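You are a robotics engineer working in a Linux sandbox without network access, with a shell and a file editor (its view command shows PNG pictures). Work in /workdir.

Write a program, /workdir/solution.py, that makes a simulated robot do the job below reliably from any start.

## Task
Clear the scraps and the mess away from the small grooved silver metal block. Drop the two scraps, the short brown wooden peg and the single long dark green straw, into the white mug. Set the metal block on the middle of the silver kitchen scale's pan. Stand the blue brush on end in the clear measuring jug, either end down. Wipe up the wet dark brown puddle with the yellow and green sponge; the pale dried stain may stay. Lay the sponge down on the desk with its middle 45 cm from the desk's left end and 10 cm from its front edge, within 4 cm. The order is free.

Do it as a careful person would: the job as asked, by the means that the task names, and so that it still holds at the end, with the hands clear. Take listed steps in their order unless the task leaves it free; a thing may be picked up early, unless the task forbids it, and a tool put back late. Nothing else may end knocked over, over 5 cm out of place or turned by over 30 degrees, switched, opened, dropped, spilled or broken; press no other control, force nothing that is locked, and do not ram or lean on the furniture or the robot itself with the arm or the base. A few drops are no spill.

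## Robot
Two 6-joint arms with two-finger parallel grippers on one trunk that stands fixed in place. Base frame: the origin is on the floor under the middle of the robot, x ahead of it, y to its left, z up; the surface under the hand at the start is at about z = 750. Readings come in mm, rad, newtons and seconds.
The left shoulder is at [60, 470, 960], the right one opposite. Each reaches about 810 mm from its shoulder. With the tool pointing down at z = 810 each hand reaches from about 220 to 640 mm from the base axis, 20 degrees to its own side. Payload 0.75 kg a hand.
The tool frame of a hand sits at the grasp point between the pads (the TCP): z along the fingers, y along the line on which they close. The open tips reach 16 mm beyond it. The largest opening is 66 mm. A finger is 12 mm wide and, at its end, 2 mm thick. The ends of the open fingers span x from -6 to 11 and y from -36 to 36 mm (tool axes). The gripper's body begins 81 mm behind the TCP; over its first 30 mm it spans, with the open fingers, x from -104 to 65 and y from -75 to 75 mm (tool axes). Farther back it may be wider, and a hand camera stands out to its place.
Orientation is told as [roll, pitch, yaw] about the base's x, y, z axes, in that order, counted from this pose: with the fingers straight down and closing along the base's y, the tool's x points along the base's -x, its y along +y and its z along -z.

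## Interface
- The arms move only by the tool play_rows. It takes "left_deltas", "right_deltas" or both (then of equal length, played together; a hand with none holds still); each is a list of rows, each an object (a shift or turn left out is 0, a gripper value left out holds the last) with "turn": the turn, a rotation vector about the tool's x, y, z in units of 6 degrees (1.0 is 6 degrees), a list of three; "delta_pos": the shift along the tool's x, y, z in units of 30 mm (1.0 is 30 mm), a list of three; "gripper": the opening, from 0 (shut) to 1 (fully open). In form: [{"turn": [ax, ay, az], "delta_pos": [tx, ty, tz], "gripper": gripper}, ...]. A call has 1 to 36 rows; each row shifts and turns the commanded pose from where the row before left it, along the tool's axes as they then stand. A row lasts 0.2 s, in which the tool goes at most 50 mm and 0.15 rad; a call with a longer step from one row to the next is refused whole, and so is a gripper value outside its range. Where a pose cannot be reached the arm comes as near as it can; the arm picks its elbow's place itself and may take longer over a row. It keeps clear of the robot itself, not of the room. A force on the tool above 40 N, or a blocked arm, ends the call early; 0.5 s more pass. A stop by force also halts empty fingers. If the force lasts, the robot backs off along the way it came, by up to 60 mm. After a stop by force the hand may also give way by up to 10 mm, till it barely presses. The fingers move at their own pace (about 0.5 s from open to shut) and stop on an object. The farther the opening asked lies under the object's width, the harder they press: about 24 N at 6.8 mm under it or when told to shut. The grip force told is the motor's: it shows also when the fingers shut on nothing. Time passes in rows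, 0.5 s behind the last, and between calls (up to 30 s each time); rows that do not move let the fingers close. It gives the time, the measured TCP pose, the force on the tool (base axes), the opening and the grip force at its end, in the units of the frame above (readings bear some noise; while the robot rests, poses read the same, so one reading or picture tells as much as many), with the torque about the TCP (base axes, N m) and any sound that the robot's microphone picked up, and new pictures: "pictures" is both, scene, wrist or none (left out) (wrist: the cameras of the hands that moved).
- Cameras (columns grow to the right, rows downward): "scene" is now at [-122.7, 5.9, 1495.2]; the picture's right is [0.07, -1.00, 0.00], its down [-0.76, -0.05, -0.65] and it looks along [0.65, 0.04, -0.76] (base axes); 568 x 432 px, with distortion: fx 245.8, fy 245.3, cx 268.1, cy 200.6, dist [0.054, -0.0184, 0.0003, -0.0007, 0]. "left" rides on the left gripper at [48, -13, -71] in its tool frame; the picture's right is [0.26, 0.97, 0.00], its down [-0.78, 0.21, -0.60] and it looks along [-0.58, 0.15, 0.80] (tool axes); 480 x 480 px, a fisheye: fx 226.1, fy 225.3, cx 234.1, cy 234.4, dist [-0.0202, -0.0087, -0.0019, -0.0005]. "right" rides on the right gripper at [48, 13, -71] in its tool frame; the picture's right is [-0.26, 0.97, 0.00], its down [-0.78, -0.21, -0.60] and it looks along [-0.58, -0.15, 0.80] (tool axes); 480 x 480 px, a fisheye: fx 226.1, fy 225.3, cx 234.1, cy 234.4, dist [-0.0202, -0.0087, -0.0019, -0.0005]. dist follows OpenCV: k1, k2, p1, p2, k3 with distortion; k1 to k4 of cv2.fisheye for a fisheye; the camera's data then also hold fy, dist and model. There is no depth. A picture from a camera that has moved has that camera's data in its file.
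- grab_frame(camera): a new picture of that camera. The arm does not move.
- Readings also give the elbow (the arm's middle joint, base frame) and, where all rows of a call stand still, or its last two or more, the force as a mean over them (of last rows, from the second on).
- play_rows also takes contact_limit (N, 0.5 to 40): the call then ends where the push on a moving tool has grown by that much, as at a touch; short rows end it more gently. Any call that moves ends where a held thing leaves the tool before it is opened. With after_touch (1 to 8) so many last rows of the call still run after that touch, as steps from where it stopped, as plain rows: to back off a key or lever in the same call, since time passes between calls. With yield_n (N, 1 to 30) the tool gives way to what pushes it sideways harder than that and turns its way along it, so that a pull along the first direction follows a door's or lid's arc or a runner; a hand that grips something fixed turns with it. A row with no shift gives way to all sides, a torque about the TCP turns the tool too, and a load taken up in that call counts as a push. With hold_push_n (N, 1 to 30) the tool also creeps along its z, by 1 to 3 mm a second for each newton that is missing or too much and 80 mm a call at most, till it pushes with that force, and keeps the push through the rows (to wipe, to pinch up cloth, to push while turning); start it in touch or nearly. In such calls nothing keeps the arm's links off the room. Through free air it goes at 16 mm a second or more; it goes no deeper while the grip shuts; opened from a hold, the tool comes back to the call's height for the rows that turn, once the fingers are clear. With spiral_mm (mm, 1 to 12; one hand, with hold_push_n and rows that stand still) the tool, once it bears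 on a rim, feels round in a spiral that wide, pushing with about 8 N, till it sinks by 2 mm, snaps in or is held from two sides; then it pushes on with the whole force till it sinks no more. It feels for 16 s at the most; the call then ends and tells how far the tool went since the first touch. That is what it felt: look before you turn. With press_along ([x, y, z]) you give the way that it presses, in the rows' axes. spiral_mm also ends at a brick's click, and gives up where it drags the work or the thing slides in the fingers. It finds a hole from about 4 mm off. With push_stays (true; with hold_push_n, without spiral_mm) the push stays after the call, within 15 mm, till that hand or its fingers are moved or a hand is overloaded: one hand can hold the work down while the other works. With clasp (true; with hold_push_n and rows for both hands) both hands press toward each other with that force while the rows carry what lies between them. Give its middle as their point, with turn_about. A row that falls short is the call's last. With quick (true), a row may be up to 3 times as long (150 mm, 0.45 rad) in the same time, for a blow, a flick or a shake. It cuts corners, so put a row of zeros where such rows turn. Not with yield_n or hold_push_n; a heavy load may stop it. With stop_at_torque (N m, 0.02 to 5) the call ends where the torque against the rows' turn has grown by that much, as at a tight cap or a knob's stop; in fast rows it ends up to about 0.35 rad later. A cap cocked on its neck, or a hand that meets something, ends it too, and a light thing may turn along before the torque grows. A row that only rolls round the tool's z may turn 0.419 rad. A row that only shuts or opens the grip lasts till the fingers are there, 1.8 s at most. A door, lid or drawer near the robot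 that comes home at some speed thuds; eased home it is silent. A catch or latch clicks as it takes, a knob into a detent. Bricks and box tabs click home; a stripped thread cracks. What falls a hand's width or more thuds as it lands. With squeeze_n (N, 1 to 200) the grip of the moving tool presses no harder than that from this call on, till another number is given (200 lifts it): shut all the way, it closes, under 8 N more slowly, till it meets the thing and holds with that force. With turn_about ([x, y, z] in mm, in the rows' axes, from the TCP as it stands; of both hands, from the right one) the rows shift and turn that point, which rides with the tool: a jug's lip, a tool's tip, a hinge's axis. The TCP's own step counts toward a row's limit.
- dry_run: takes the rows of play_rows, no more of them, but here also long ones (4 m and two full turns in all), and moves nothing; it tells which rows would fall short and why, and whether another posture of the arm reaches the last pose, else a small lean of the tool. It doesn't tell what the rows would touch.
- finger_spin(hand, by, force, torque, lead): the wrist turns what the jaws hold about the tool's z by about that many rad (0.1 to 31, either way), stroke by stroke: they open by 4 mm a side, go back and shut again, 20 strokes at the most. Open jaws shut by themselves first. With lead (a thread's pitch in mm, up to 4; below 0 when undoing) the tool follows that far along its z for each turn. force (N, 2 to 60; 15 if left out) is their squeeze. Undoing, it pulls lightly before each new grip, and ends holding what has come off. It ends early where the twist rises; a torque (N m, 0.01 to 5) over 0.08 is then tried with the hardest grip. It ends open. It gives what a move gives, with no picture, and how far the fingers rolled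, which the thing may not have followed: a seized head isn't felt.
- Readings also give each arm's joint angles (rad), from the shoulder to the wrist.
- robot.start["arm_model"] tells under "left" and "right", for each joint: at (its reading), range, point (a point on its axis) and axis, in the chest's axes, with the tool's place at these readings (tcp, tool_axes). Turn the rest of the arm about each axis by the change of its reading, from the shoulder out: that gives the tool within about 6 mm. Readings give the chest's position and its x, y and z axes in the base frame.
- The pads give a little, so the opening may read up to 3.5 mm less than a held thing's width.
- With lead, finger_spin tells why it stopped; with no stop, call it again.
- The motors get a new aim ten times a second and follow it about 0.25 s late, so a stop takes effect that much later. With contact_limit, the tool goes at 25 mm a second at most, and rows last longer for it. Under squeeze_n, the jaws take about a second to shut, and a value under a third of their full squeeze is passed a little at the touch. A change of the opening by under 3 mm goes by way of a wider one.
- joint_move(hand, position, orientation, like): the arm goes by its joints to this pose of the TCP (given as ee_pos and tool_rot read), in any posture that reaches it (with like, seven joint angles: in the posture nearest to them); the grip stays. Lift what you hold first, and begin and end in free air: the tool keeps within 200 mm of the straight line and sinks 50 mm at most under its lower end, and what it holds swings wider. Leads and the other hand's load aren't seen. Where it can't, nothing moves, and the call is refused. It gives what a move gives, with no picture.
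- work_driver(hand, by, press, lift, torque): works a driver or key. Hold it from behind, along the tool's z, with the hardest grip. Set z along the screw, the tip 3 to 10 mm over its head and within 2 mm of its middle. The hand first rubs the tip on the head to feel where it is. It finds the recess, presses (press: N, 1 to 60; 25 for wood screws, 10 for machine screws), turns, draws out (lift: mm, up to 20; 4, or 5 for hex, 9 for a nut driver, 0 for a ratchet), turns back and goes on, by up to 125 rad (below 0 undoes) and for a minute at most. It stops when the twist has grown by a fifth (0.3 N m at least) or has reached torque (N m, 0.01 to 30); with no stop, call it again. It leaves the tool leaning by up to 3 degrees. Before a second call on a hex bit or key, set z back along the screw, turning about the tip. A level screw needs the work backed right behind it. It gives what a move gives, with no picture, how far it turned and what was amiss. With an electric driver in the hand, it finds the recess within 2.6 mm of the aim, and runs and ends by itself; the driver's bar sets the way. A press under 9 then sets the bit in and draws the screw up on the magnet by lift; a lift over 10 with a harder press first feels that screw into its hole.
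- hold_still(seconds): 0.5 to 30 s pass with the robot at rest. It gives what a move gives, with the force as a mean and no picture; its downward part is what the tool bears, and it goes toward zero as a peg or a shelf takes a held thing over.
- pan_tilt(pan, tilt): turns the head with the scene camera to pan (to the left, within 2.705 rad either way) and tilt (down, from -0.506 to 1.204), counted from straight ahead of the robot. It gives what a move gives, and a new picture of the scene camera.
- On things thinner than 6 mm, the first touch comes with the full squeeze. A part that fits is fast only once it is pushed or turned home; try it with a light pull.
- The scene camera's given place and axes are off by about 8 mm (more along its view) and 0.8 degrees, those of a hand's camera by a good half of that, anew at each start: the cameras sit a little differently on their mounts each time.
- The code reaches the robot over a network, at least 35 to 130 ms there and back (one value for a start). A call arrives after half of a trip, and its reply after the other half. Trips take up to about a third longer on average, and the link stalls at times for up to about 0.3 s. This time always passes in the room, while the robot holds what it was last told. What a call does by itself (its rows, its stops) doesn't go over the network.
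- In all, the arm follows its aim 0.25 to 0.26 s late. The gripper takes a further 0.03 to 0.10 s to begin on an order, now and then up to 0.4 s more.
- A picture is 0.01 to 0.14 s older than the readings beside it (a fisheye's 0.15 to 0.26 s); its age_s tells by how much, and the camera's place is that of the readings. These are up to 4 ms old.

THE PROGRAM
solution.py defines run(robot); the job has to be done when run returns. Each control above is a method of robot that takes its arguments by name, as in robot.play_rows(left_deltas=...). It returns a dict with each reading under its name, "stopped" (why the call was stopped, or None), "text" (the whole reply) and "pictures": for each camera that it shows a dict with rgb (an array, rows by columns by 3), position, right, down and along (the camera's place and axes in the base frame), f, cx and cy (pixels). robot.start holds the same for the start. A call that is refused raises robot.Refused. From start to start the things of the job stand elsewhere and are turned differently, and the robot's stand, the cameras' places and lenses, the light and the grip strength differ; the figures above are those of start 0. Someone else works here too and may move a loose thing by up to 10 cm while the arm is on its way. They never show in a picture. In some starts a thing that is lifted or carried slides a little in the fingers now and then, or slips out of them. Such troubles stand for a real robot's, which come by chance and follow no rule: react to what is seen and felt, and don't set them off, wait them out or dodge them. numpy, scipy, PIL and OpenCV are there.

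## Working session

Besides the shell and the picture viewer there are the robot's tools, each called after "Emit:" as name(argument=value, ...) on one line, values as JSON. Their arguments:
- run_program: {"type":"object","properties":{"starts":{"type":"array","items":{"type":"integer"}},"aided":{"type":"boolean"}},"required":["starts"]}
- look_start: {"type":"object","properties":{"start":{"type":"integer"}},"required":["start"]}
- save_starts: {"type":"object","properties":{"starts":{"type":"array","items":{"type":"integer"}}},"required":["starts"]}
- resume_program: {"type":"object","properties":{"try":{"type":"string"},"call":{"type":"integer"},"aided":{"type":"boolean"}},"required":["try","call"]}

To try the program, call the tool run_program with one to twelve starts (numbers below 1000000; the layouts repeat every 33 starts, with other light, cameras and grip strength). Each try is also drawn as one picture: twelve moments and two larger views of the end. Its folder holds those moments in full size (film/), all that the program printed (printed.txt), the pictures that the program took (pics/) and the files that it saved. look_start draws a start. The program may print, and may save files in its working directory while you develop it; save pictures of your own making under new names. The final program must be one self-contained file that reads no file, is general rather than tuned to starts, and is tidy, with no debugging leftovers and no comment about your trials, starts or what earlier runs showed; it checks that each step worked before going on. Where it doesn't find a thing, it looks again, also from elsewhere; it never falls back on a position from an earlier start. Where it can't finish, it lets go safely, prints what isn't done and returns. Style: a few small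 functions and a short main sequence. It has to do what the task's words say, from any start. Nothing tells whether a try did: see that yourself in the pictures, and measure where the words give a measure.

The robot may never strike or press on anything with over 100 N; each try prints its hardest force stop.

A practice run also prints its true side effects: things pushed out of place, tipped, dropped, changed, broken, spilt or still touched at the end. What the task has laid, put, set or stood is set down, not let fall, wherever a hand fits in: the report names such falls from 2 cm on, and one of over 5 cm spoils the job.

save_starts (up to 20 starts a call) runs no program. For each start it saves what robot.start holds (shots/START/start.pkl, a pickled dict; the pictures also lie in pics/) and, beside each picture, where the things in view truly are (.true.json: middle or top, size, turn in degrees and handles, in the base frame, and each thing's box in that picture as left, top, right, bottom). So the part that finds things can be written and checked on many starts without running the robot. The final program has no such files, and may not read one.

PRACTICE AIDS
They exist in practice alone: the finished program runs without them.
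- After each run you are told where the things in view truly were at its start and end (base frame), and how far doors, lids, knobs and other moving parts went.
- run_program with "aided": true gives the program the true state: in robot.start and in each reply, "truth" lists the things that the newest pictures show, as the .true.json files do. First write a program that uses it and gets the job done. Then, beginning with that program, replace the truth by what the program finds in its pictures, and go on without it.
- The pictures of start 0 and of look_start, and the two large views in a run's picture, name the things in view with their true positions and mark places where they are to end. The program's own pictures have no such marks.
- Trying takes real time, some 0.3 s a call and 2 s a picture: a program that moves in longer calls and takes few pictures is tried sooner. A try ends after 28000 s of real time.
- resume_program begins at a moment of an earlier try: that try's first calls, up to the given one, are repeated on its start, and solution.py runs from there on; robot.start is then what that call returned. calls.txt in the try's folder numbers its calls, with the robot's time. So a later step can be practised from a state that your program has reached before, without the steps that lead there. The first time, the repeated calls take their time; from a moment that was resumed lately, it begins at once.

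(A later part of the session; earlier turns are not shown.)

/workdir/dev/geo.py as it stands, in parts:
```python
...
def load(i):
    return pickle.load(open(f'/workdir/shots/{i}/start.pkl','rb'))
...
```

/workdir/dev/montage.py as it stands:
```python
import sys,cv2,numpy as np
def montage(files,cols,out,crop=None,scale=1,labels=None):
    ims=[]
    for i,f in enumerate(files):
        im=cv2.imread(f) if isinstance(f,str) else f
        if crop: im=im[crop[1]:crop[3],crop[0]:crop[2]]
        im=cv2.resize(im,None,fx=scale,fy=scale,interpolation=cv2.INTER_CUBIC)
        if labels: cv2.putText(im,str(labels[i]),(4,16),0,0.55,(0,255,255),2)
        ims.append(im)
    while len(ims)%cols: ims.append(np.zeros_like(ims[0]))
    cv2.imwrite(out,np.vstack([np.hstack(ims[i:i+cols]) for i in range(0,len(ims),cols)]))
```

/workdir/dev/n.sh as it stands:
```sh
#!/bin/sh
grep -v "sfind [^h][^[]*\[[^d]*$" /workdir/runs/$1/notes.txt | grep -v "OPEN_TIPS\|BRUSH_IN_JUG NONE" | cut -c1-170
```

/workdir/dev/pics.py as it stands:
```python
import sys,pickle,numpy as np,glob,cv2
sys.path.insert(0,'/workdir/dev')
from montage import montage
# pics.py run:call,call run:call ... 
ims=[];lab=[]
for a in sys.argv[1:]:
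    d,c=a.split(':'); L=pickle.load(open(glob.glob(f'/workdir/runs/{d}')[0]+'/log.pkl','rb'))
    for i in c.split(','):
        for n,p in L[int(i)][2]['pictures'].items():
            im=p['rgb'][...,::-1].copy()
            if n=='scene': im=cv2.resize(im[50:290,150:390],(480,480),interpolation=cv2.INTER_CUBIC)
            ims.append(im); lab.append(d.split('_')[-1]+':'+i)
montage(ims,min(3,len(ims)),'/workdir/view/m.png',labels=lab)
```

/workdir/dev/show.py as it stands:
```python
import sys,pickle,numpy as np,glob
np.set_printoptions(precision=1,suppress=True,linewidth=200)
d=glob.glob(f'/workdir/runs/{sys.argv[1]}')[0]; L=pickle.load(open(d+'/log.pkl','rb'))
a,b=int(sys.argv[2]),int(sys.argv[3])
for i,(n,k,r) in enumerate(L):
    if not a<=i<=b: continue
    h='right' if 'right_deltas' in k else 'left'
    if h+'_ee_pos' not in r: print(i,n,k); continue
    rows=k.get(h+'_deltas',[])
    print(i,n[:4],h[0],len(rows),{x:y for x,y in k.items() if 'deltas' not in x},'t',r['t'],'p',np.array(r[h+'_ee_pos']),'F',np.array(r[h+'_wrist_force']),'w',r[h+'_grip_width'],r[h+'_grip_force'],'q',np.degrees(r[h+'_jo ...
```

Emit:
run_program(starts=[20,22,16])

```text
start 20: the program ran to its end; ended at 573 s after 292 calls; force stops 0; side effects: none; picture: runs/015_start20/film.png
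truly, at the start (base frame, mm): dowel middle [364.0, 25.0, 754.0], turned -90.0 degrees; mug middle [490.0, 361.0, 797.0], turned 92.0 degrees; long drinking straw middle [319.0, 218.0, 753.0], turned 20.0 degrees; aluminium offcut middle [351.0, 99.0, 760.0], turned 138.0 degrees; kitchen scale pan top [398.0, -110.0, 768.0], turned -90.0 degrees; dish brush middle [240.0, 60.0, 770.0], turned -90.0 degrees; measuring jug middle [527.0, 102.0, 822.0], turned 143.0 degrees; sponge middle [299.0, 404.0, 766.0]; desk front strip top [340.0, -450.0, 750.0], turned -90.0 degrees; kitchen scale tare button middle [294.0, -165.0, 769.0], slid to -0.0 (shut 0.0, open 2.0); kitchen scale middle [380.0, -110.0, 759.0], turned -90.0 degrees; dial middle [540.0, 250.0, 798.0], turned to 0.0 degrees (shut 0.0, open 355.0); kitchen timer middle [540.0, 250.0, 767.0], turned -90.0 degrees; short stirring straw middle [688.0, 262.0, 794.0], turned -90.0 degrees
truly, at the end (base frame, mm): mug middle [490.0, 361.0, 797.0], turned 92.0 degrees; long drinking straw middle [482.0, 350.0, 811.0], turned 155.0 degrees; aluminium offcut middle [397.0, -105.0, 778.0], turned 137.0 degrees; kitchen scale pan top [398.0, -110.0, 768.0], turned -90.0 degrees; dish brush middle [504.0, 104.0, 864.0], turned -49.0 degrees; measuring jug middle [520.0, 95.0, 822.0], turned 137.0 degrees; sponge middle [292.0, 422.0, 783.0]; desk front strip top [340.0, -450.0, 750.0], turned -90.0 degrees; control key middle [505.0, -368.0, 770.0], slid to -0.0 (shut 0.0, open 3.0); function key middle [514.0, -392.0, 770.0], slid to -0.0 (shut 0.0, open 3.0); alt key middle [522.0, -415.0, 770.0], slid to -0.0 (shut 0.0, open 3.0); shift key middle [525.0, -368.0, 771.0], slid to -0.0 (shut 0.0, open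 3.0); kitchen scale tare button middle [294.0, -165.0, 769.0], slid to -0.0 (shut 0.0, open 2.0); letter z key middle [536.0, -397.0, 771.0], slid to -0.0 (shut 0.0, open 3.0); letter x key middle [542.0, -415.0, 771.0], slid to -0.0 (shut 0.0, open 3.0); letter c key middle [548.0, -433.0, 771.0], slid to -0.0 (shut 0.0, open 3.0)
truly, parts that move: kitchen scale tare button slides from 0 (shut) to 2 (open) mm: -0 at the start, -0 to -0 on the way, -0 at the end; dial turns from 0 (shut) to 355 (open) degrees: 0 at the start, 0 to 0 on the way, 0 at the end; control key slides from 0 (shut) to 3 (open) mm: -0 at the start, -0 to -0 on the way, -0 at the end; function key slides from 0 (shut) to 3 (open) mm: -0 at the start, -0 to -0 on the way, -0 at the end; alt key slides from 0 (shut) to 3 (open) mm: -0 at the start, -0 to -0 on the way, -0 at the end; shift key slides from 0 (shut) to 3 (open) mm: -0 at the start, -0 to -0 on the way, -0 at the end; letter z key slides from 0 (shut) to 3 (open) mm: -0 at the start, -0 to -0 on the way, -0 at the end; letter x key slides from 0 (shut) to 3 (open) mm: -0 at the start, -0 to -0 on the way, -0 at the end
100 the left hand's camera does not show the thing where it was
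#123 the left arm was stopped: stopped in row 3 (left hand): the held thing left the tool; the commanded pose is now the measured one
#124 the left arm was stopped: stopped in row 2 (left hand): the held thing left the tool; the commanded pose is now the measured one
#125 the left arm was stopped: stopped in row 2 (left hand): the held thing left the tool; the commanded pose is now the measured one
#126 the left arm was stopped: stopped in row 2 (left hand): the held thing left the tool; the commanded pose is now the measured one
#127 the left arm was stopped: stopped in row 2 (left hand): the held thing left the tool; the commanded pose is now the measured one
#149 the left arm was stopped: stopped in row 2 (left hand): the held thing left the tool; the commanded pose is now the measured one
#153 the left arm was stopped: stopped in row 1 (left hand): the held thing left the tool; the commanded pose is now the measured one
#154 the left arm was stopped: stopped in row 2 (left hand): the held thing left the tool; the commanded pose is now the measured one
#155 the left arm was stopped: stopped in row 2 (left hand): the held thing left the tool; the commanded pose is now the measured one
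#156 the left arm was stopped: stopped in row 2 (left hand): the held thing left the tool; the commanded pose is now the measured one
#177 the left arm was stopped: stopped in row 2 (left hand): the held thing left the tool; the commanded pose is now the measured one
#178 the left arm was stopped: stopped in row 3 (left hand): the held thing left the tool; the commanded pose is now the measured one
#179 the left arm was stopped: stopped in row 3 (left hand): the held thing left the tool; the commanded pose is now the measured one
#211 the fingers missed the sponge
#252 the right arm does not reach that far
#253 the right arm does not reach that far
#258 the right hand's camera does not show the thing where it was
#264 the right hand's camera does not show the thing where it was
#270 the left hand's camera does not show the thing where it was
#276 the left hand's camera does not show the thing where it was
#284 the left hand's camera does not show the thing where it was
#290 the left hand's camera does not show the thing where it was
#292 Not done: the block is not on the middle of the scale's pan; the peg is not in the mug; the straw is not in the mug; the puddle is not wiped up; the sponge is not in its place

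start 22: the program ran to its end; ended at 791 s after 436 calls; force stops 2, the hardest at 86 N; side effects: sponge was laid on the spill, not wiped over it; picture: runs/015_start22/film.png
truly, at the start (base frame, mm): dowel middle [364.0, 75.0, 754.0], turned -90.0 degrees; mug middle [446.0, 315.0, 797.0], turned -101.0 degrees; long drinking straw middle [319.0, 268.0, 753.0], turned 20.0 degrees; aluminium offcut middle [368.0, 159.0, 760.0], turned -31.0 degrees; kitchen scale pan top [398.0, -60.0, 768.0], turned -90.0 degrees; dish brush middle [240.0, 110.0, 770.0], turned -90.0 degrees; measuring jug middle [528.0, 150.0, 822.0], turned -3.0 degrees; sponge middle [454.0, 433.0, 766.0]; desk front strip top [340.0, -400.0, 750.0], turned -90.0 degrees; dial middle [540.0, 300.0, 798.0], turned to 0.0 degrees (shut 0.0, open 355.0); kitchen timer middle [540.0, 300.0, 767.0], turned -90.0 degrees
truly, at the end (base frame, mm): mug middle [442.0, 309.0, 797.0], turned -111.0 degrees; aluminium offcut middle [402.0, -58.0, 778.0], turned 50.0 degrees; kitchen scale pan top [398.0, -60.0, 768.0], turned -90.0 degrees; dish brush middle [466.0, 152.0, 867.0], turned 20.0 degrees; measuring jug middle [527.0, 150.0, 822.0], turned -3.0 degrees; sponge middle [418.0, 461.0, 766.0]; desk front strip top [340.0, -400.0, 750.0], turned -90.0 degrees; alt key middle [522.0, -365.0, 770.0], slid to -0.0 (shut 0.0, open 3.0); function key middle [514.0, -342.0, 770.0], slid to -0.0 (shut 0.0, open 3.0); control key middle [505.0, -318.0, 770.0], slid to -0.0 (shut 0.0, open 3.0); space key middle [548.0, -438.0, 770.0], slid to -0.0 (shut 0.0, open 3.0); computer mouse middle [510.0, -595.0, 769.0], turned -174.0 degrees; letter z key middle [536.0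, -347.0, 771.0], slid to -0.0 (shut 0.0, open 3.0); letter x key middle [542.0, -365.0, 771.0], slid to -0.0 (shut 0.0, open 3.0); shift key middle [525.0, -318.0, 771.0], slid to -0.0 (shut 0.0, open 3.0); letter c key middle [548.0, -383.0, 771.0], slid to -0.0 (shut 0.0, open 3.0)
truly, parts that move: dial turns from 0 (shut) to 355 (open) degrees: 0 at the start, 0 to 0 on the way, 0 at the end; alt key slides from 0 (shut) to 3 (open) mm: -0 at the start, -0 to -0 on the way, -0 at the end; function key slides from 0 (shut) to 3 (open) mm: -0 at the start, -0 to -0 on the way, -0 at the end; control key slides from 0 (shut) to 3 (open) mm: -0 at the start, -0 to -0 on the way, -0 at the end; space key slides from 0 (shut) to 3 (open) mm: -0 at the start, -0 to -0 on the way, -0 at the end; letter z key slides from 0 (shut) to 3 (open) mm: -0 at the start, -0 to -0 on the way, -0 at the end; letter x key slides from 0 (shut) to 3 (open) mm: -0 at the start, -0 to -0 on the way, -0 at the end; kitchen scale tare button slides from 0 (shut) to 2 (open) mm: -0 at the start, -0 to -0 on the way, -0 at the end
#128 the left arm was stopped: stopped in row 1 (left hand): the force on the tool passed its limit at 40 N (the readings are from after the stop); the commanded pose is now the measured one
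#182 the left arm was stopped: stopped in row 4 (left hand): the held thing left the tool; the commanded pose is now the measured one
#207 the left arm was stopped: stopped in row 4 (left hand): the held thing left the tool; the commanded pose is now the measured one
#231 the fingers missed the sponge
#239 the left arm was stopped: stopped in row 6 (left hand): the force on the tool passed its limit at 86 N (the readings are from after the stop); the commanded pose is now the measured one
#280 the left hand's camera does not show the thing where it was
#288 the left hand's camera does not show the thing where it was
#436 Not done: the peg is not in the mug; the puddle is not wiped up; the sponge is not in its place

start 16: the program ran to its end; ended at 652 s after 329 calls; force stops 0; side effects: sponge was laid on the spill, not wiped over it; picture: runs/015_start16/film.png
truly, at the start (base frame, mm): dowel middle [364.0, 75.0, 754.0], turned -90.0 degrees; mug middle [419.0, 350.0, 797.0], turned -5.0 degrees; long drinking straw middle [319.0, 268.0, 753.0], turned 20.0 degrees; aluminium offcut middle [407.0, 132.0, 760.0], turned -147.0 degrees; kitchen scale pan top [398.0, -60.0, 768.0], turned -90.0 degrees; dish brush middle [240.0, 110.0, 770.0], turned -90.0 degrees; measuring jug middle [533.0, 150.0, 822.0], turned 75.0 degrees; sponge middle [424.0, 510.0, 766.0]; desk front strip top [340.0, -400.0, 750.0], turned -90.0 degrees; dial middle [540.0, 300.0, 798.0], turned to 0.0 degrees (shut 0.0, open 355.0); kitchen timer middle [540.0, 300.0, 767.0], turned -90.0 degrees
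truly, at the end (base frame, mm): dowel middle [364.0, 75.0, 754.0], turned -90.0 degrees; mug middle [419.0, 350.0, 797.0], turned -5.0 degrees; long drinking straw middle [319.0, 268.0, 753.0], turned 20.0 degrees; aluminium offcut middle [308.0, 107.0, 760.0], turned -35.0 degrees; kitchen scale pan top [400.0, -66.0, 768.0], turned -88.0 degrees; dish brush middle [250.0, 109.0, 770.0], turned -95.0 degrees; measuring jug middle [533.0, 150.0, 822.0], turned 75.0 degrees; sponge middle [424.0, 510.0, 766.0]; kitchen scale middle [382.0, -67.0, 759.0], turned -88.0 degrees; kitchen scale tare button middle [298.0, -125.0, 769.0], slid to -0.0 (shut 0.0, open 2.0); kitchen timer middle [539.0, 298.0, 767.0], turned -89.0 degrees; dish soap middle [20.0, 1260.0, 1022.0], turned 0.0 degrees
truly, parts that move: dial turns from 0 (shut) to 355 (open) degrees: 0 at the start, 0 to 0 on the way, 0 at the end; alt key slides from 0 (shut) to 3 (open) mm: -0 at the start, -0 to -0 on the way, -0 at the end; function key slides from 0 (shut) to 3 (open) mm: -0 at the start, -0 to -0 on the way, -0 at the end; control key slides from 0 (shut) to 3 (open) mm: -0 at the start, -0 to -0 on the way, -0 at the end; space key slides from 0 (shut) to 3 (open) mm: -0 at the start, -0 to -0 on the way, -0 at the end; letter z key slides from 0 (shut) to 3 (open) mm: -0 at the start, -0 to -0 on the way, -0 at the end; letter x key slides from 0 (shut) to 3 (open) mm: -0 at the start, -0 to -0 on the way, -0 at the end; kitchen scale tare button slides from 0 (shut) to 2 (open) mm: -0 at the start, -0 to -0 on the way, -0 at the end
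#45 the fingers landed on something beside the block
#66 the fingers missed the block
#93 the fingers landed on something beside the block
#110 the fingers landed on something beside the block
#116 the left hand's camera does not show the thing where it was
#122 the left hand's camera does not show the thing where it was
#129 the left hand's camera does not show the thing where it was
#146 the fingers landed on something beside the peg
#153 the left hand's camera does not show the thing where it was
#159 the left hand's camera does not show the thing where it was
#165 the left hand's camera does not show the thing where it was
#171 the left hand's camera does not show the thing where it was
#177 the left hand's camera does not show the thing where it was
#183 the left hand's camera does not show the thing where it was
#189 the left hand's camera does not show the thing where it was
#195 the left hand's camera does not show the thing where it was
#203 the left hand's camera does not show the thing where it was
#209 the left hand's camera does not show the thing where it was
#215 the left hand's camera does not show the thing where it was
#221 the left hand's camera does not show the thing where it was
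#252 the fingers landed on something beside the block
#277 the fingers landed on something beside the block
#283 the left hand's camera does not show the thing where it was
#289 the left hand's camera does not show the thing where it was
#295 the left hand's camera does not show the thing where it was
#301 the left hand's camera does not show the thing where it was
#307 the left hand's camera does not show the thing where it was
#315 the left hand's camera does not show the thing where it was
#321 the left hand's camera does not show the thing where it was
#327 the left hand's camera does not show the thing where it was
#329 Not done: the block is not on the middle of the scale's pan; the peg is not in the mug; the straw is not in the mug; the puddle is not wiped up; the sponge is not in its place; the brush does not stand in the jug
```

```bash
cd /workdir && dev/n.sh 015_start20 | head -120
```

```text
   #3 wet 205 [253. 252.] [301. 300.]
#3 SURVEY t 7.3 ['block', 'brush', 'peg', 'sponge', 'straw'] wet 205
   plan right 36.96 [345.6  93.8 770.9  48.3  20. ] room 27.88 
   plan left 43.21 [346.4  97.3 771.1 -41.7  15. ] room 27.95 
   plan right 36.96 [345.6  93.8 770.9  48.3  20. ] room 27.88 
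   #7 wfind block  [349.8  97.6 750. ] -42.67 1.23 d [2.1 1.5]
   #9 wfind block  [347.  97. 750.] -42.67 1.05 d [-2.8 -0.6]
#16 lower right free [-0.5 -0.6 -0.9]
#17 PICKED block right w 36.9 32.6 offset [-0.7  0.9] floor 0.0
   plan right 49.52 [ 389.  -115.5  788.2   47.1   20. ] room 64.32 
#22 lower right touch [ 2.6  3.6 19.8]
   #26 wet 203 [256. 252.] [301. 300.]
#26 SURVEY t 49.1 ['block', 'brush', 'peg', 'sponge', 'straw'] wet 203
   plan right -inf [719.3 243.9 769.2 -32.7 -20. ] room 80.73 
   plan left -inf [719.3 243.9 769.2 -32.7 -20. ] room 80.73 
   plan right -inf [719.3 243.9 769.2 -32.7 -20. ] room 80.73 
PRINT #26 the right arm does not reach that far
   #27 wet 205 [253. 252.] [301. 300.]
#27 SURVEY t 60.0 ['block', 'brush', 'peg', 'sponge', 'straw'] wet 205
   plan right -inf [719.9 244.  769.2 -30.  -20. ] room 83.69 
   plan left -inf [719.9 244.  769.2 -30.  -20. ] room 83.69 
   plan right -inf [719.9 244.  769.2 -30.  -20. ] room 83.69 
PRINT #27 the right arm does not reach that far
   #28 wet 203 [256. 252.] [301. 300.]
#28 SURVEY t 69.6 ['block', 'brush', 'peg', 'sponge', 'straw'] wet 203
   plan right -inf [719.6 243.9 769.2 -31.  -20. ] room 83.32 
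   plan left -inf [719.6 243.9 769.2 -31.  -20. ] room 83.32 
   plan right -inf [719.6 243.9 769.2 -31.  -20. ] room 83.32 
PRINT #28 the right arm does not reach that far
   #29 wet 201 [256. 252.] [301. 300.]
#29 SURVEY t 79.9 ['block', 'brush', 'peg', 'sponge', 'straw'] wet 201
   plan left 38.65 [357.   22.1 766.  182.3   0. ] room 21.07 
   plan right 32.96 [355.6  22.  765.7 182.3  -5. ] room 21.06 
   plan left 38.65 [357.   22.1 766.  182.3   0. ] room 21.07 
   #33 wfind peg  [367.   13.9 750. ] 4.17 0.6 d [ 7.5 -8.3]
   #35 wfind peg  [366.1  16.  750. ] 4.33 0.61 d [-0.9  2.1]
#44 lower left touch [ 0.4 -0.5  1.6]
#45 PICKED peg left w 7.8 33.3 offset [ 6.6 -6.2] floor 1.6
   #48 wfind MUG_FROM_ABOVE  [493.1 333.9 742.9] 0.0 0.61 d [-3.8  1.8]
#52 lower left free [-0.7  0.3 -2.9]
   #56 wet 207 [256. 252.] [301. 300.]
#56 SURVEY t 133.0 ['block', 'brush', 'sponge', 'straw'] wet 207
   plan left 43.58 [328.6 180.3 764.8 -71.1 -15. ] room 43.11 
   plan right -inf [310.  234.7 763.4 -71.1 -25. ] room 38.44 
   plan left 43.58 [328.6 180.3 764.8 -71.1 -15. ] room 43.11 
   #60 wfind straw  [315.6 206.9 751.6] -65.47 0.87 d [-7.8 -1.8]
   #62 wfind straw  [314.6 203.4 751.6] -65.27 0.85 d [-1.  -3.4]
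#72 lower left touch [ 0.2 -0.9 -2.3]
#73 PICKED straw left w 4.7 33.5 offset [ -2.2 -11.4] floor -0.71
   #76 wfind MUG_FROM_ABOVE  [492.  333.3 748.1] 0.0 0.65 d [-0.9  3.8]
   plan left 47.2 [499.4 325.2 891.6 -80.   63. ] room 27.7 
#80 lower left free [0.3 1.1 0.1]
   #84 wet 235 [256. 255.] [313. 300.]
#84 SURVEY t 185.8 ['block', 'brush', 'sponge', 'straw'] wet 235
   plan left 42.82 [579.6 462.9 764.8  63.3 -15. ] room 35.43 
   plan right -inf [553.8 411.5 763.4  63.3 -25. ] room 8.63 
   plan left 42.82 [579.6 462.9 764.8  63.3 -15. ] room 35.43 
   #88 wfind straw NONE [664.3 399.4 749.3] -12.6 0.26 d [ 98.9 -22. ]
PRINT #88 the left hand's camera does not show the thing where it was
   #90 wet 237 [256. 255.] [313. 300.]
#90 SURVEY t 209.1 ['block', 'brush', 'sponge', 'straw'] wet 237
   plan left 42.81 [581.6 468.8 764.8  64.1 -15. ] room 41.25 
   plan right -inf [556.4 417.  763.4  64.1 -25. ] room 13.92 
   plan left 42.81 [581.6 468.8 764.8  64.1 -15. ] room 41.25 
   #94 wfind straw NONE [664.2 399.2 749.3] -11.87 0.26 d [ 96.4 -27.9]
PRINT #94 the left hand's camera does not show the thing where it was
   #96 wet 235 [256. 252.] [313. 300.]
#96 SURVEY t 230.6 ['block', 'brush', 'sponge', 'straw'] wet 235
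   plan left 42.8 [578.3 462.9 764.8  64.3 -15. ] room 34.59 
   plan right -inf [553.3 411.1 763.4  64.3 -25. ] room 7.99 
   plan left 42.8 [578.3 462.9 764.8  64.3 -15. ] room 34.59 
   #100 wfind straw NONE [664.1 398.5 749.3] -15.2 0.28 d [ 99.5 -22.6]
PRINT #100 the left hand's camera does not show the thing where it was
   #102 wet 236 [256. 252.] [313. 300.]
#102 SURVEY t 252.1 ['block', 'brush', 'sponge', 'straw'] wet 236
   plan left 49.16 [297.7 399.5 780.  -58.4   0. ] room 50.28 
   plan right -inf [300.5 395.  778.2 -58.4 -20. ] room 35.15 
   plan left 49.16 [297.7 399.5 780.  -58.4   0. ] room 50.28 
   #106 wfind sponge  [301.3 398.8 749.3] -52.8 0.74 d [2.8 6. ]
   #108 wfind sponge  [299.  400.8 749.3] -50.8 0.6 d [-2.2  2. ]
   #110 wfind sponge  [299.7 401.2 749.3] -52.4 0.72 d [0.6 0.4]
#121 lower left free [-0.5  0.4  0.6]
#122 STOP stopped in row 3 (left hand): the held thing left the tool; the commanded pose is now the measured one
#122 PICKED sponge left w 47.7 4.0 offset [ 3.3 -0.4] floor -0.71
   plan left 35.58 [313.2  48.8 780.2 -58.9   0. ] room 15.58 
   plan left 45.4 [272.7 253.  780.2 -30.    0. ] room 29.71 
#123 STOP stopped in row 3 (left hand): the held thing left the tool; the commanded pose is now the measured one
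PRINT #123 the left arm was stopped: stopped in row 3 (left hand): the held thing left the tool; the commanded pose is now the measured one
#124 STOP stopped in row 2 (left hand): the held thing left the tool; the commanded pose is now the measured one
PRINT #124 the left arm was stopped: stopped in row 2 (left hand): the held thing left the tool; the commanded pose is now the measured one
#125 STOP stopped in row 2 (left hand): the held thing left the tool; the commanded pose is now the measured one
PRINT #125 the left arm was stopped: stopped in row 2 (left hand): the held thing left the tool; the commanded pose is now the measured one
#126 STOP stopped in row 2 (left hand): the held thing left the tool; the commanded pose is now the measured one
PRINT #126 the left arm was stopped: stopped in row 2 (left hand): the held thing left the tool; the commanded pose is now the measured one
#127 STOP stopped in row 2 (left hand): the held thing left the tool; the commanded pose is now the measured one
PRINT #127 the left arm was stopped: stopped in row 2 (left hand): the held thing left the tool; the commanded pose is now the measured one
   plan left 47.48 [318.1 424.1 780.2 -58.    5. ] room 34.91 
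   plan right -inf [321.6 418.4 778.2 -58.  -20. ] room 14.65 
   plan left 47.48 [318.1 424.1 780.2 -58.    5. ] room 34.91 
   #132 wfind sponge  [295.8 406.6 749.3] -51.4 0.74 d [-25.  -12.2]
   #134 wfind sponge  [290.5 408.4 749.3] -50.8 0.67 d [-5.2  1.9]
   #136 wfind sponge  [290.3 409.4 749.3] -50.8 0.72 d [-0.2  1. ]
#147 lower left free [-0.8  0.2  0.9]
#148 STOP stopped in row 3 (left hand): the held thing left the tool; the commanded pose is now the measured one
#148 PICKED sponge left w 49.6 3.2 offset [-27.2 -15.6] floor -0.71
   plan left 35.58 [312.1  49.6 780.5 -58.9   5. ] room 15.58 
   plan left 45.05 [254.8 275.5 780.5 -90.    5. ] room 37.11 
#149 STOP stopped in row 2 (left hand): the held thing left the tool; the commanded pose is now the measured one
PRINT #149 the left arm was stopped: stopped in row 2 (left hand): the held thing left the tool; the commanded pose is now the measured one
#153 STOP stopped in row 1 (left hand): the held thing left the tool; the commanded pose is now the measured one
PRINT #153 the left arm was stopped: stopped in row 1 (left hand): the held thing left the tool; the commanded pose is now the measured one
#154 STOP stopped in row 2 (left hand): the held thing left the tool; the commanded pose is now the measured one
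PRINT #154 the left arm was stopped: stopped in row 2 (left hand): the held thing left the tool; the commanded pose is now the measured one
#155 STOP stopped in row 2 (left hand): the held thing left the tool; the commanded pose is now the measured one
PRINT #155 the left arm was stopped: stopped in row 2 (left hand): the held thing left the tool; the commanded pose is now the measured one
#156 STOP stopped in row 2 (left hand): the held thing left the tool; the commanded pose is now the measured one
PRINT #156 the left arm was stopped: stopped in row 2 (left hand): the held thing left the tool; the commanded pose is now the measured one
   plan left 49.14 [298.6 412.5 780.  -56.6   0. ] room 45.91 
   plan right -inf [301.6 408.1 778.2 -56.6 -20. ] room 29.39 
   plan left 49.14 [298.6 412.5 780.  -56.6   0. ] room 45.91 
```

```bash
cd /workdir && python dev/show.py 015_start20 17 24 | cut -c1-150; python dev/show.py 015_start20 119 131 | cut -c1-150;  python dev/show.py 015_start20 147 156 | cut -c1-130; python - <<'EOF'
import pickle
L=pickle.load(open('/workdir/runs/015_start20/log.pkl','rb'))
print(L[122][2]['text']); print(L[123][2]['text'][:400])
EOF
ls -la --time-style=full-iso runs/015_*/printed.txt runs/015_*/solution.py; grep cpu runs/015_*/notes.txt
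```

```text
17 play r 3 {} t 33.1 p [345.   95.  770.2] F [-2.7 -8.3  3.2] w 36.9 32.6 q [65. 58. 53. -8. 50. 22.] 
18 play r 11 {} t 35.9 p [ 382.8 -113.6  831.5] F [10.2 12.7 -5.9] w 36.9 32.8 q [ 48.  25. 103.   0.  33.   0.] 
19 play r 3 {} t 37.0 p [ 386.8 -113.2  811.4] F [1.6 2.8 5.9] w 36.9 33.3 q [ 47.  27. 105.   1.  27.  -1.] 
20 play r 1 {} t 37.8 p [ 390.7 -110.4  810. ] F [-3.3 -0.1 16.1] w 36.9 33.5 q [ 47.  28. 105.   1.  25.  -1.] 
21 play r 1 {} t 38.6 p [ 391.4 -110.2  809.3] F [-0.3  1.7 17.8] w 36.9 33.1 q [ 47.  28. 105.   1.  25.  -1.] 
22 play r 1 {} t 39.4 p [ 390.9 -111.1  808. ] F [-0.2  0.5 17.9] w 36.9 32.8 q [ 47.  28. 105.   1.  24.  -1.] 
23 play r 3 {} t 41.6 p [ 390.6 -111.3  807.5] F [-0.6 -1.2 -2.3] w 64.8 0.2 q [ 47.  28. 105.   1.  24.  -1.] 
24 play r 8 {} t 43.7 p [ 379.8 -122.8  852. ] F [ 0.   1.2 -9. ] w 64.8 0.1 q [ 47.  22. 104.   1.  36.  -1.] 
119 play l 1 {} t 272.9 p [300.7 399.6 785.4] F [ 2.7 -0.1  6.9] w 65.4 0.1 q [ 17.   8. 143.  -1.  28. -34.] 
120 play l 1 {} t 273.7 p [300.9 399.4 783. ] F [ 1.9 -1.1  6.6] w 65.4 0.1 q [ 17.   9. 143.  -1.  27. -34.] 
121 play l 1 {} t 274.5 p [300.7 399.6 779.9] F [3.1 0.6 7.3] w 65.4 0.0 q [ 17.  10. 143.  -1.  27. -34.] 
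122 play l 3 {} t 276.6 p [300.3 399.4 779.5] F [-2.8  0.5  0. ] w 47.7 4.0 q [ 16.  10. 143.  -0.  27. -35.] stopped in row 3 (left hand): the held t
123 play l 10 {} t 277.8 p [298.1 400.2 803.9] F [ 3.3 -0.6  5.6] w 47.4 4.2 q [ 17.   5. 142.  -1.  33. -34.] stopped in row 3 (left hand): the held 
124 play l 3 {} t 278.6 p [298.5 400.3 807.1] F [-1.7 -0.1  5.9] w 49.6 3.7 q [ 17.   4. 142.  -1.  34. -34.] stopped in row 2 (left hand): the held t
125 play l 2 {} t 279.8 p [296.7 401.1 825. ] F [ 1.2 -1.5  6.2] w 47.7 4.3 q [ 16.   1. 141.   0.  39. -36.] stopped in row 2 (left hand): the held t
126 play l 2 {} t 280.7 p [295.5 401.5 825. ] F [ 4.  -1.  -0.1] w 49.9 2.9 q [ 16.   1. 141.  -0.  40. -35.] stopped in row 2 (left hand): the held t
127 play l 2 {} t 281.6 p [294.7 401.4 826.3] F [-4.2 -0.1  2.7] w 43.4 4.7 q [ 16.   0. 141.  -0.  40. -35.] stopped in row 2 (left hand): the held t
128 pan_ l 0 {'pan': 0.6, 'tilt': 0.8} t 282.8 p [295.3 401.2 826.2] F [ 0.1 -0.8  3. ] w 44.0 5.0 q [ 16.   0. 141.  -0.  40. -35.] 
129 play l 3 {} t 285.0 p [295.3 401.2 826.2] F [ 0.4 -0.2  2.3] w 66.0 0.0 q [ 16.   0. 141.  -0.  40. -35.] 
130 play l 6 {} t 286.8 p [317.2 419.1 916.9] F [-7.8 -0.5 -1.8] w 66.0 0.1 q [  8. -13. 133.   4.  57. -52.] 
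131 play l 3 {} t 287.9 p [318.6 420.  885.7] F [0.4 0.4 7.1] w 66.0 0.1 q [  8.  -9. 136.   5.  49. -53.] 
147 play l 1 {} t 301.2 p [290.2 408.8 780.3] F [3.4 0.5 7. ] w 66.0 0.1 q [ 12.   7. 148.   8.  21. -46.] 
148 play l 3 {} t 303.1 p [289.7 408.3 779.8] F [1.1 0.2 1.6] w 49.6 3.2 q [ 12.   7. 148.  10.  21. -47.] stopped in row 3 (left 
149 play l 11 {} t 304.0 p [291.1 408.2 782. ] F [-0.7 -0.9  7.4] w 45.3 5.1 q [ 12.   6. 148.  10.  21. -47.] stopped in row 2 (l
150 play l 3 {} t 305.9 p [284.6 410.  827.5] F [ -0.4  -0.1 -11.2] w 43.7 5.3 q [ 12.  -4. 146.   5.  35. -43.] 
151 play l 3 {} t 307.5 p [288.6 408.2 802.1] F [ 1.3 -0.7  6. ] w 45.9 4.5 q [ 12.   2. 147.   7.  27. -44.] 
152 play l 1 {} t 308.8 p [288.4 408.9 793.1] F [-0.9  0.8  4.2] w 50.2 3.8 q [ 12.   4. 148.   7.  25. -45.] 
153 play l 1 {} t 309.6 p [288.2 409.  792.9] F [ 1.1 -0.4 -0.3] w 49.3 4.7 q [ 12.   4. 148.   7.  25. -45.] stopped in row 1 (le
154 play l 3 {} t 310.5 p [289.1 409.1 795.8] F [ 1.3 -0.1  6.4] w 49.0 6.0 q [ 12.   3. 148.   7.  25. -44.] stopped in row 2 (le
155 play l 3 {} t 311.3 p [291.2 408.9 798.8] F [1.7 0.  5.8] w 49.0 5.7 q [ 12.   3. 147.   6.  26. -44.] stopped in row 2 (left 
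156 play l 3 {} t 312.3 p [291.3 409.5 801.5] F [2.5 1.5 5.9] w 49.9 4.4 q [ 12.   2. 147.   6.  27. -44.] stopped in row 2 (left 
t: 276.6
left_ee_pos: [300.3, 399.4, 779.5]
left_tool_rot: [0.009, -0.012, -0.892]
left_wrist_force: [-2.8, 0.5, 0.0]
left_mean force: [-1.27, 0.25, 6.13]
left_moment: [-0.02, -0.23, -0.04]
left_grip_width: 47.7
left_grip_force: 4.0
left_joint angles: [0.286, 0.171, 0.0, 2.492, -0.002, 0.464, -0.604]
left_elbow: [165.1, 439.1, 1244.9]
right_ee_pos: [248.6, -452.2, 1080.0]
right_tool_rot: [0.021, -0.003, -0.002]
right_wrist_force: [-0.3, -1.1, 0.0]
right_mean force: [0.0, 0.08, 0.04]
right_moment: [-0.02, -0.01, -0.02]
right_grip_width: 64.8
right_grip_force: 0.0
right_joint angles: [0.073, -0.562, 0.0, 2.019, 0.021, 1.681, 0.077]
right_elbow: [-48.9, -477.9, 1246.1]
left joints allow a turn about the tool's z of: [2.443, -3.665]
chest position: [-0.0, 0.1, 959.9]
chest axes: [[1.0, 0.0, 0.0], [0.0, 1.0, 0.0], [0.0, 0.0, 1.0]]
head pan, tilt: [0.298, 0.922]
stopped in row 3 (left hand): the held thing left the tool; the commanded pose is now the measured one
t: 277.8
left_ee_pos: [298.1, 400.2, 803.9]
left_tool_rot: [0.007, 0.0, -0.89]
left_wrist_force: [3.3, -0.6, 5.6]
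left_moment: [0.02, 0.24, 0.01]
left_grip_width: 47.4
left_grip_force: 4.2
left_joint angles: [0.29, 0.079, 0.0, 2.482, -0.012, 0.578, -0.592]
left_elbow: [139.0, 445.8, 1254.1]
right_ee_pos: [248.6, -452.1, 1080.0]
right_tool_rot: [0.021, -0.003, -0.002]
right_wrist_force: [1.0, -1.2,
-rw-r--r-- 1 agent agent  2066 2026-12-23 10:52:16.114469420 +0000 runs/015_start16/printed.txt
-rw-r--r-- 1 agent agent 47877 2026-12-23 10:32:18.590334390 +0000 runs/015_start16/solution.py
-rw-r--r-- 1 agent agent  2755 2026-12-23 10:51:17.374472058 +0000 runs/015_start20/printed.txt
-rw-r--r-- 1 agent agent 47877 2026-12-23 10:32:16.112557228 +0000 runs/015_start20/solution.py
-rw-r--r-- 1 agent agent   916 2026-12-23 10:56:36.270457737 +0000 runs/015_start22/printed.txt
-rw-r--r-- 1 agent agent 47877 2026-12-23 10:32:15.891158952 +0000 runs/015_start22/solution.py
runs/015_start16/notes.txt:cpu 248.01
runs/015_start20/notes.txt:cpu 180.61
runs/015_start22/notes.txt:cpu 145.27
```

```bash
cd /workdir && dev/n.sh 015_start22 | grep -v "plan\| wet " | head -100; dev/n.sh 015_start16 | grep -v " wet " | head -60
```

```text
   #8 wfind block  [361.1 170.1 750. ] -19.33 1.43 d [-12.2  15.1]
   #10 wfind block  [372.6 180.  750. ] -17.67 1.37 d [11.5  9.9]
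   #12 wfind block  [375.4 178.4 750. ] -17.5 1.39 d [ 2.8 -1.6]
#19 lower left free [-0.4  0.1  0.2]
#20 PICKED block left w 37.4 33.7 offset [ 2.1 23.4] floor 0.0
#25 lower left touch [-0.5 -1.   9.4]
   #33 wfind block  [310.3 109.  750. ] 21.83 1.42 d [-1.1  2.3]
   #35 wfind block  [309.6 108.7 750. ] 21.67 1.23 d [-0.7 -0.3]
#44 lower right free [ 1.1  0.6 -0.9]
#45 PICKED block right w 36.8 33.4 offset [-1.8  2. ] floor 0.0
#53 lower right touch [1.7 2.2 2.7]
   #57 sfind BLOCK_ON_PAN  [415.3 -70.9 768. ] -39.17 0.58 d [15.5 -2.6]
   #61 wfind BLOCK_ON_PAN  [406.7 -60.5 768. ] -40.83 0.71 d [-6.9  8.4]
   #63 wfind BLOCK_ON_PAN  [403.  -62.3 768. ] -40.0 0.59 d [-3.8 -1.8]
#70 lower right free [-2.2 -1.3  0.4]
#71 PICKED block right w 36.8 32.6 offset [-12.4   8.6] floor 0.0
#78 lower right touch [0.8 2.  0.1]
   #82 sfind BLOCK_ON_PAN  [408.  -67.5 768. ] -40.0 0.55 d [9.4 0.8]
   #86 wfind peg  [360.3  92.  750. ] 11.5 0.55 d [-9.9 -1.1]
   #88 wfind peg  [363.6  97.4 750. ] 12.33 0.52 d [3.3 5.4]
   #90 wfind peg  [365.4  94.5 750. ] 12.0 0.53 d [ 1.8 -2.9]
#99 lower left touch [ 1.7 -2.3  2.2]
#100 PICKED peg left w 7.5 32.9 offset [-2.7 24.7] floor 2.2
   #103 wfind MUG_FROM_ABOVE  [439.3 320.3 757.4] 0.0 0.64 d [-19.2 -37.3]
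   #106 wfind MUG_FROM_ABOVE  [430.6 324.5 755.9] 0.0 0.6 d [-8.7  4.2]
#110 lower left free [ 1.8  0.6 -0.4]
   #114 sfind BLOCK_ON_PAN  [408.  -67.5 768. ] -40.0 0.55 d [8.1 0.8]
   #118 wfind straw  [303.2 277.4 752.2] -58.07 0.87 d [-19.5 -13.5]
   #120 wfind straw  [305.5 278.8 752.2] -58.4 0.8 d [2.4 1.4]
#128 STOP stopped in row 1 (left hand): the force on the tool passed its limit at 40 N (the readings are from after the stop); the commanded pose is now the mea
PRINT #128 the left arm was stopped: stopped in row 1 (left hand): the force on the tool passed its limit at 40 N (the readings are from after the stop); the commanded po
   #130 sfind BLOCK_ON_PAN  [408.  -67.5 768. ] -40.0 0.55 d [9.1 0.8]
   #134 wfind straw  [303.3 277.8 752.2] -57.87 0.88 d [-19.8 -13.2]
   #136 wfind straw  [305.1 278.9 752.2] -58.47 0.82 d [1.7 1.1]
#144 lower left touch [ 0.6 -0.1  3.6]
#145 PICKED straw left w 4.6 32.9 offset [-18.4  11.9] floor 5.79
   #148 wfind MUG_FROM_ABOVE  [432.9 316.1 758. ] 0.0 0.66 d [-16.9 -34.4]
   #151 wfind MUG_FROM_ABOVE  [424.8 319.5 754.9] 0.0 0.51 d [-8.1  3.3]
#155 lower left free [ 0.8 -0.4  0.4]
   #159 sfind BLOCK_ON_PAN  [408.  -67.5 768. ] -40.17 0.55 d [8.4 0.8]
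   #163 wfind sponge  [447.6 422.8 755.8] 6.0 0.67 d [ -8.2 -33.8]
   #165 wfind sponge  [444.9 432.4 755.8] 8.0 0.45 d [-2.8  9.6]
   #167 wfind sponge  [446.4 432.8 755.8] 8.0 0.47 d [1.5 0.4]
   #169 wfind sponge  [448.3 433.4 755.8] 8.0 0.47 d [1.9 0.6]
#180 lower left free [ 2.9 -0.5  0.9]
#181 PICKED sponge left w 46.7 3.6 offset [-10.4   0.2] floor 5.79
#182 STOP stopped in row 4 (left hand): the held thing left the tool; the commanded pose is now the measured one
PRINT #182 the left arm was stopped: stopped in row 4 (left hand): the held thing left the tool; the commanded pose is now the measured one
   #185 sfind BLOCK_ON_PAN  [408.  -67.5 768. ] -40.0 0.55 d [9.1 0.8]
   #189 wfind sponge  [436.3 428.  755.8] 3.6 0.55 d [ -6.6 -22.5]
   #191 wfind sponge  [432.6 439.5 755.8] 4.8 0.37 d [-3.8 11.5]
   #193 wfind sponge  [434.2 441.3 755.8] 4.8 0.37 d [1.6 1.8]
#205 lower left free [ 0.5 -0.4  0.7]
#206 PICKED sponge left w 46.7 2.9 offset [-15.3   8.4] floor 5.79
#207 STOP stopped in row 4 (left hand): the held thing left the tool; the commanded pose is now the measured one
PRINT #207 the left arm was stopped: stopped in row 4 (left hand): the held thing left the tool; the commanded pose is now the measured one
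   #210 sfind BLOCK_ON_PAN  [408.  -67.5 768. ] -40.0 0.55 d [8.4 0.8]
   #214 wfind sponge  [434.4 431.3 755.8] -2.4 0.65 d [  4.5 -16.9]
   #217 wfind sponge  [436.9 447.8 755.8] -1.6 0.41 d [ 2.5 16.5]
   #219 wfind sponge  [438.3 445.3 755.8] -0.0 0.5 d [ 1.4 -2.5]
#229 lower left touch [ 4.2 -0.8  6.1]
PRINT #231 the fingers missed the sponge
   #234 sfind BLOCK_ON_PAN  [408.  -67.5 768. ] -40.0 0.55 d [8.1 0.8]
   #238 wfind sponge  [427.4 488.1 755.8] 5.0 0.26 d [ 2.8 27.2]
#239 STOP stopped in row 6 (left hand): the force on the tool passed its limit at 86 N (the readings are from after the stop); the commanded pose is now the mea
PRINT #239 the left arm was stopped: stopped in row 6 (left hand): the force on the tool passed its limit at 86 N (the readings are from after the stop); the commanded po
   #241 sfind BLOCK_ON_PAN  [408.  -67.5 768. ] -40.0 0.55 d [8.1 0.8]
   #245 wfind BRUSH_HANDLE  [244.8 115.1 755.8] -78.67 0.9 d [17.  -5.6]
   #247 wfind BRUSH_HANDLE  [257.5 122.7 755.8] -77.42 0.94 d [12.7  7.6]
   #249 wfind BRUSH_HANDLE  [260.1 120.7 755.8] -77.75 0.93 d [ 2.6 -2. ]
#255 lower left free [-0.   1.3  0.5]
#256 PICKED brush left w 23.8 32.9 offset [21.9 12. ] floor 5.79
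   #260 sfind jug  [521.4 146.8 750. ] 0.0 0.52 d [-0.9 -0.2]
   #260 sfind hanging  [541.7 153.  908.3] 0.0 0.66 d [ 28.  -16.3]
   #262 sfind jug  [521.4 146.8 750. ] 0.0 0.51 d [0. 0.]
   #262 sfind hanging  [527.2 147.  921.6] 0.0 0.65 d [ 31.6 -16.8]
#264 lower left touch [-3.1 -0.2 17.6]
   #265 sfind jug  [521.4 146.8 750. ] 0.0 0.53 d [0. 0.]
#270 lower left touch [-0.3 -0.   8.3]
   #274 sfind BLOCK_ON_PAN  [407.9 -67.5 768. ] -40.0 0.55 d [7.6 0.8]
   #274 sfind BRUSH_IN_JUG  [548.6 162.8 750. ] -165.33 0.57 d [30.  16.2]
   #278 wfind peg  [413.1 347.5 755.8] 50.0 0.34 d [-12.3 -33.4]
   #280 wfind peg NONE [379.9 369.2 755.8] 90.33 0.15 d [-33.2  21.7]
PRINT #280 the left hand's camera does not show the thing where it was
   #282 sfind BLOCK_ON_PAN  [408.  -67.5 768. ] -40.0 0.55 d [7.7 0.8]
   #282 sfind BRUSH_IN_JUG  [550.6 162.8 750. ] -166.0 0.58 d [32.4 16.2]
   #286 wfind peg  [417.1 348.4 755.8] 46.0 0.38 d [ -6.9 -30.6]
   #288 wfind peg NONE [378.9 372.1 755.8] 68.33 0.12 d [-38.1  23.6]
PRINT #288 the left hand's camera does not show the thing where it was
   #290 sfind BLOCK_ON_PAN  [408.  -67.5 768. ] -40.33 0.55 d [7.8 0.8]
   #290 sfind BRUSH_IN_JUG  [548.8 162.5 750. ] -165.6 0.58 d [29.8 16. ]
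   #294 wfind sponge  [421.2 441.1 755.8] 2.4 0.56 d [ -7.2 -20. ]
   #296 wfind sponge  [416.2 454.4 755.8] 4.0 0.35 d [-5.  13.4]
   #298 wfind sponge  [418.7 456.2 755.8] 4.0 0.36 d [2.5 1.8]
   #300 wfind sponge  [420.9 456.4 755.8] 3.6 0.36 d [2.2 0.2]
#310 lower left touch [1.8 0.2 5.3]
#311 PICKED sponge left w 44.7 2.0 offset [-14.1   7.3] floor 11.11
#320 lower left free [-0.1  0.1 -8.1]
#333 lower left free [ 0.1 -0.1 -7.4]
#347 lower left free [-0.4  0.9 -6.6]
   plan right -inf [408.2 145.3 769.2  33.  -20. ] room -49.43 
   plan left -5.12 [397.9 138.6 770.6  33.   25. ] room 1.38 
   plan left -5.12 [397.9 138.6 770.6  33.   25. ] room 1.38 
   #7 wfind block  [411.6 139.6 750. ] 35.5 1.26 d [ 9.9 -1.4]
   #9 wfind block  [408.6 135.2 750. ] 35.17 1.05 d [-2.9 -4.4]
#15 lower left free [-0.   0.8  0.5]
#16 PICKED block left w 37.2 20.0 offset [ 6.9 -5.8] floor 0.0
   plan left -222.15 [ 309.8  118.3  771.2 -215.    25. ] room 24.63 
#25 lower left touch [ 0.8 -0.2 -0.2]
   plan right 11.19 [304.  117.8 771.1  54.7  15. ] room 8.74 
   #34 wfind block  [302.9 113.6 750. ] -33.67 1.17 d [-2.1 -5.6]
   #36 wfind block  [302.8 109.1 750. ] -34.5 0.81 d [-0.1 -4.5]
   #38 wfind block  [305.9 112.8 750. ] -34.83 0.76 d [3.1 3.8]
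   #40 wfind block  [305.1 113.9 750. ] -32.83 0.61 d [-0.8  1.1]
#45 lower right touch [  0.6 -65.6  15.2]
PRINT #45 the fingers landed on something beside the block
   plan right 15.72 [304.  117.8 771.1  53.5  15. ] room 10.85 
   plan left 35.63 [307.  117.7 771.  -36.5   0. ] room 16.0 
   plan right 15.72 [304.  117.8 771.1  53.5  15. ] room 10.85 
   #51 wfind block  [303.5 109.9 750. ] -34.83 1.16 d [-1.5 -9.3]
   #53 wfind block  [301.9 108.6 750. ] -34.83 0.83 d [-1.6 -1.2]
   #55 wfind block  [306.2 115.4 750. ] -35.33 0.88 d [4.3 6.8]
   #57 wfind block  [306.1 116.9 750. ] -34.67 0.84 d [-0.1  1.5]
#64 lower right touch [ -0.9 -60.    9.8]
PRINT #66 the fingers missed the block
   plan right 9.71 [302.3 115.6 770.6  53.5  25. ] room 6.03 
   plan left 35.74 [311.3 114.5 769.2 -36.5 -20. ] room 22.06 
   plan right 9.71 [302.3 115.6 770.6  53.5  25. ] room 6.03 
   #72 wfind block  [306.4 113.1 750. ] -34.17 1.02 d [ 1.4 -6.1]
   #74 wfind block  [307.5 113.9 750. ] -34.83 1.11 d [1.1 0.8]
   #76 wfind block  [306.7 113.1 750. ] -35.33 1.04 d [-0.8 -0.8]
   #78 wfind block  [306.7 112.8 750. ] -35.0 1.05 d [ 0.  -0.3]
#93 lower right touch [-12.9 -97.9  16. ]
PRINT #93 the fingers landed on something beside the block
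   plan right 10.67 [303.1 116.7 770.9  53.5  20. ] room 7.44 
   plan left 37.35 [311.3 114.5 769.2 -36.5 -20. ] room 23.67 
   plan right 10.67 [303.1 116.7 770.9  53.5  20. ] room 7.44 
   #99 wfind block  [305.9 112.4 750. ] -34.33 1.01 d [ 0.9 -6.8]
   #101 wfind block  [303.8 112.1 750. ] -33.5 0.57 d [-2.2 -0.3]
   #103 wfind block  [304.2 113.7 750. ] -34.5 0.56 d [0.5 1.6]
   #105 wfind block  [304.7 112.  750. ] -37.17 0.57 d [ 0.4 -1.7]
#110 lower right touch [ -4.6 -90.2  15.5]
PRINT #110 the fingers landed on something beside the block
   plan left 33.25 [362.   88.1 766.  188.3   0. ] room 17.25 
   plan right 10.2 [360.   87.8 765.6   8.3  25. ] room 11.03 
   plan left 33.25 [362.   88.1 766.  188.3   0. ] room 17.25 
   #116 wfind peg NONE [360.3 103.3 750. ] 6.67 0.2 d [-3.2 21.9]
PRINT #116 the left hand's camera does not show the thing where it was
   plan left 21.65 [358.3  86.  764.2 187.  -20. ] room 11.52 
   plan right 6.89 [352.4  85.3 765.1   7.   30. ] room 8.26 
   plan left 21.65 [358.3  86.  764.2 187.  -20. ] room 11.52 
   #122 wfind peg NONE [306.5 147.7 750. ] 13.83 0.07 d [-58.6  67.4]
PRINT #122 the left hand's camera does not show the thing where it was
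   plan left 24.43 [351.8  87.2 764.8 178.7 -15. ] room 11.4 
   plan right -inf [366.2  86.8 764.2  -1.3 -20. ] room -53.33 
   plan left 24.43 [351.8  87.2 764.8 178.7 -15. ] room 11.4 
   #129 wfind peg NONE [360.8 107.5 750. ] 17.83 0.27 d [-4.6 26.3]
PRINT #129 the left hand's camera does not show the thing where it was
   plan left 21.67 [357.9  85.7 764.2 187.8 -20. ] room 11.52 
   plan right 7.3 [351.9  84.9 765.1   7.8  30. ] room 8.21 
```

```bash
cd /workdir && python dev/show.py 015_start16 27 48 | cut -c1-150; python dev/pics.py 015_start16:29,34,36,40,116,122
```

```text
27 play l 8 {} t 51.6 p [311.3 115.1 825.6] F [-2.9  3.6 -8.8] w 65.2 0.0 q [  52.   44.   71.    7.   91. -165.] 
28 play l 36 {} t 53.8 p [ 316.1  109.  1030.9] F [ -4.9   8.  -10.4] w 65.2 0.1 q [  52.   39.   42.    8.  126. -160.] 
29 play l 9 {} t 54.8 p [ 317.9  102.3 1042.1] F [-17.2  23.3  -9.2] w 65.2 0.0 q [  52.   39.   38.    9.  126. -153.] 
30 pan_ l 0 {'pan': 0.3, 'tilt': 0.92} t 55.8 p [ 318.   102.1 1042.2] F [-16.1  21.5  -8.8] w 65.2 0.1 q [  52.   39.   38.    9.  126. -153.] 
31 play r 3 {} t 65.5 p [ 250.2 -450.8 1079.3] F [ 2.3 -0.1  0.2] w 66.0 0.0 q [  6. -32. 115.   0.  96.   6.] 
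32 play r 21 {} t 69.9 p [309.4  21.5 928.6] F [ -7.1 -34.7  -5.7] w 66.0 0.0 q [65. 34. 65. -6. 70. 23.] 
33 play r 2 {} t 70.8 p [301.8  37.7 904.8] F [1.3 3.5 6.4] w 66.0 0.1 q [66. 37. 65. -6. 66. 22.] 
34 grab_frame {'camera': 'right'}
35 play r 4 {} t 72.8 p [300.9  48.  825.2] F [2.3 4.6 5.8] w 66.0 0.0 q [67. 44. 68. -5. 56. 20.] 
36 grab_frame {'camera': 'right'}
37 play r 2 {} t 74.6 p [300.5  44.6 819.3] F [3.6 8.1 2.8] w 66.0 0.1 q [67. 44. 69. -6. 56. 21.] 
38 grab_frame {'camera': 'right'}
39 play r 2 {} t 76.2 p [303.1  43.4 820.7] F [-4.9 -9.1  4.3] w 66.0 0.1 q [66. 45. 68. -6. 56. 22.] 
40 grab_frame {'camera': 'right'}
41 play r 3 {} t 78.3 p [304.3  45.2 819.8] F [3.2 8.4 4.4] w 60.0 0.0 q [66. 45. 68. -6. 55. 22.] 
42 play r 3 {} t 79.5 p [304.8  46.  790.4] F [1.7 5.7 5. ] w 60.0 0.0 q [66. 47. 69. -6. 51. 22.] 
43 play r 1 {} t 80.2 p [304.8  45.9 787.8] F [2.7 4.8 6.3] w 60.0 0.0 q [66. 48. 69. -6. 51. 22.] 
44 play r 1 {} t 81.0 p [304.6  46.1 786.5] F [1.8 1.2 8.5] w 60.0 0.4 q [66. 48. 69. -6. 51. 23.] 
45 play r 1 {} t 81.8 p [304.7  46.9 786.3] F [ 3.7  7.7 12.3] w 60.8 0.9 q [67. 48. 69. -7. 51. 23.] 
46 play r 31 {} t 83.3 p [297.4  37.  873.4] F [-0.2 -1.9 -9.1] w 60.0 0.1 q [67. 40. 65. -6. 66. 21.] 
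47 pan_ l 0 {'pan': 0.3, 'tilt': 0.92} t 84.4 p [ 318.8  100.2 1041.2] F [-2.7  4.7  0. ] w 65.2 0.1 q [  52.   39.   38.    9.  126. -153.] 
48 play r 3 {} t 94.9 p [297.3  38.1 881. ] F [-2.8 -7.5 -6.5] w 66.0 0.1 q [67. 40. 65. -5. 67. 21.] 
```

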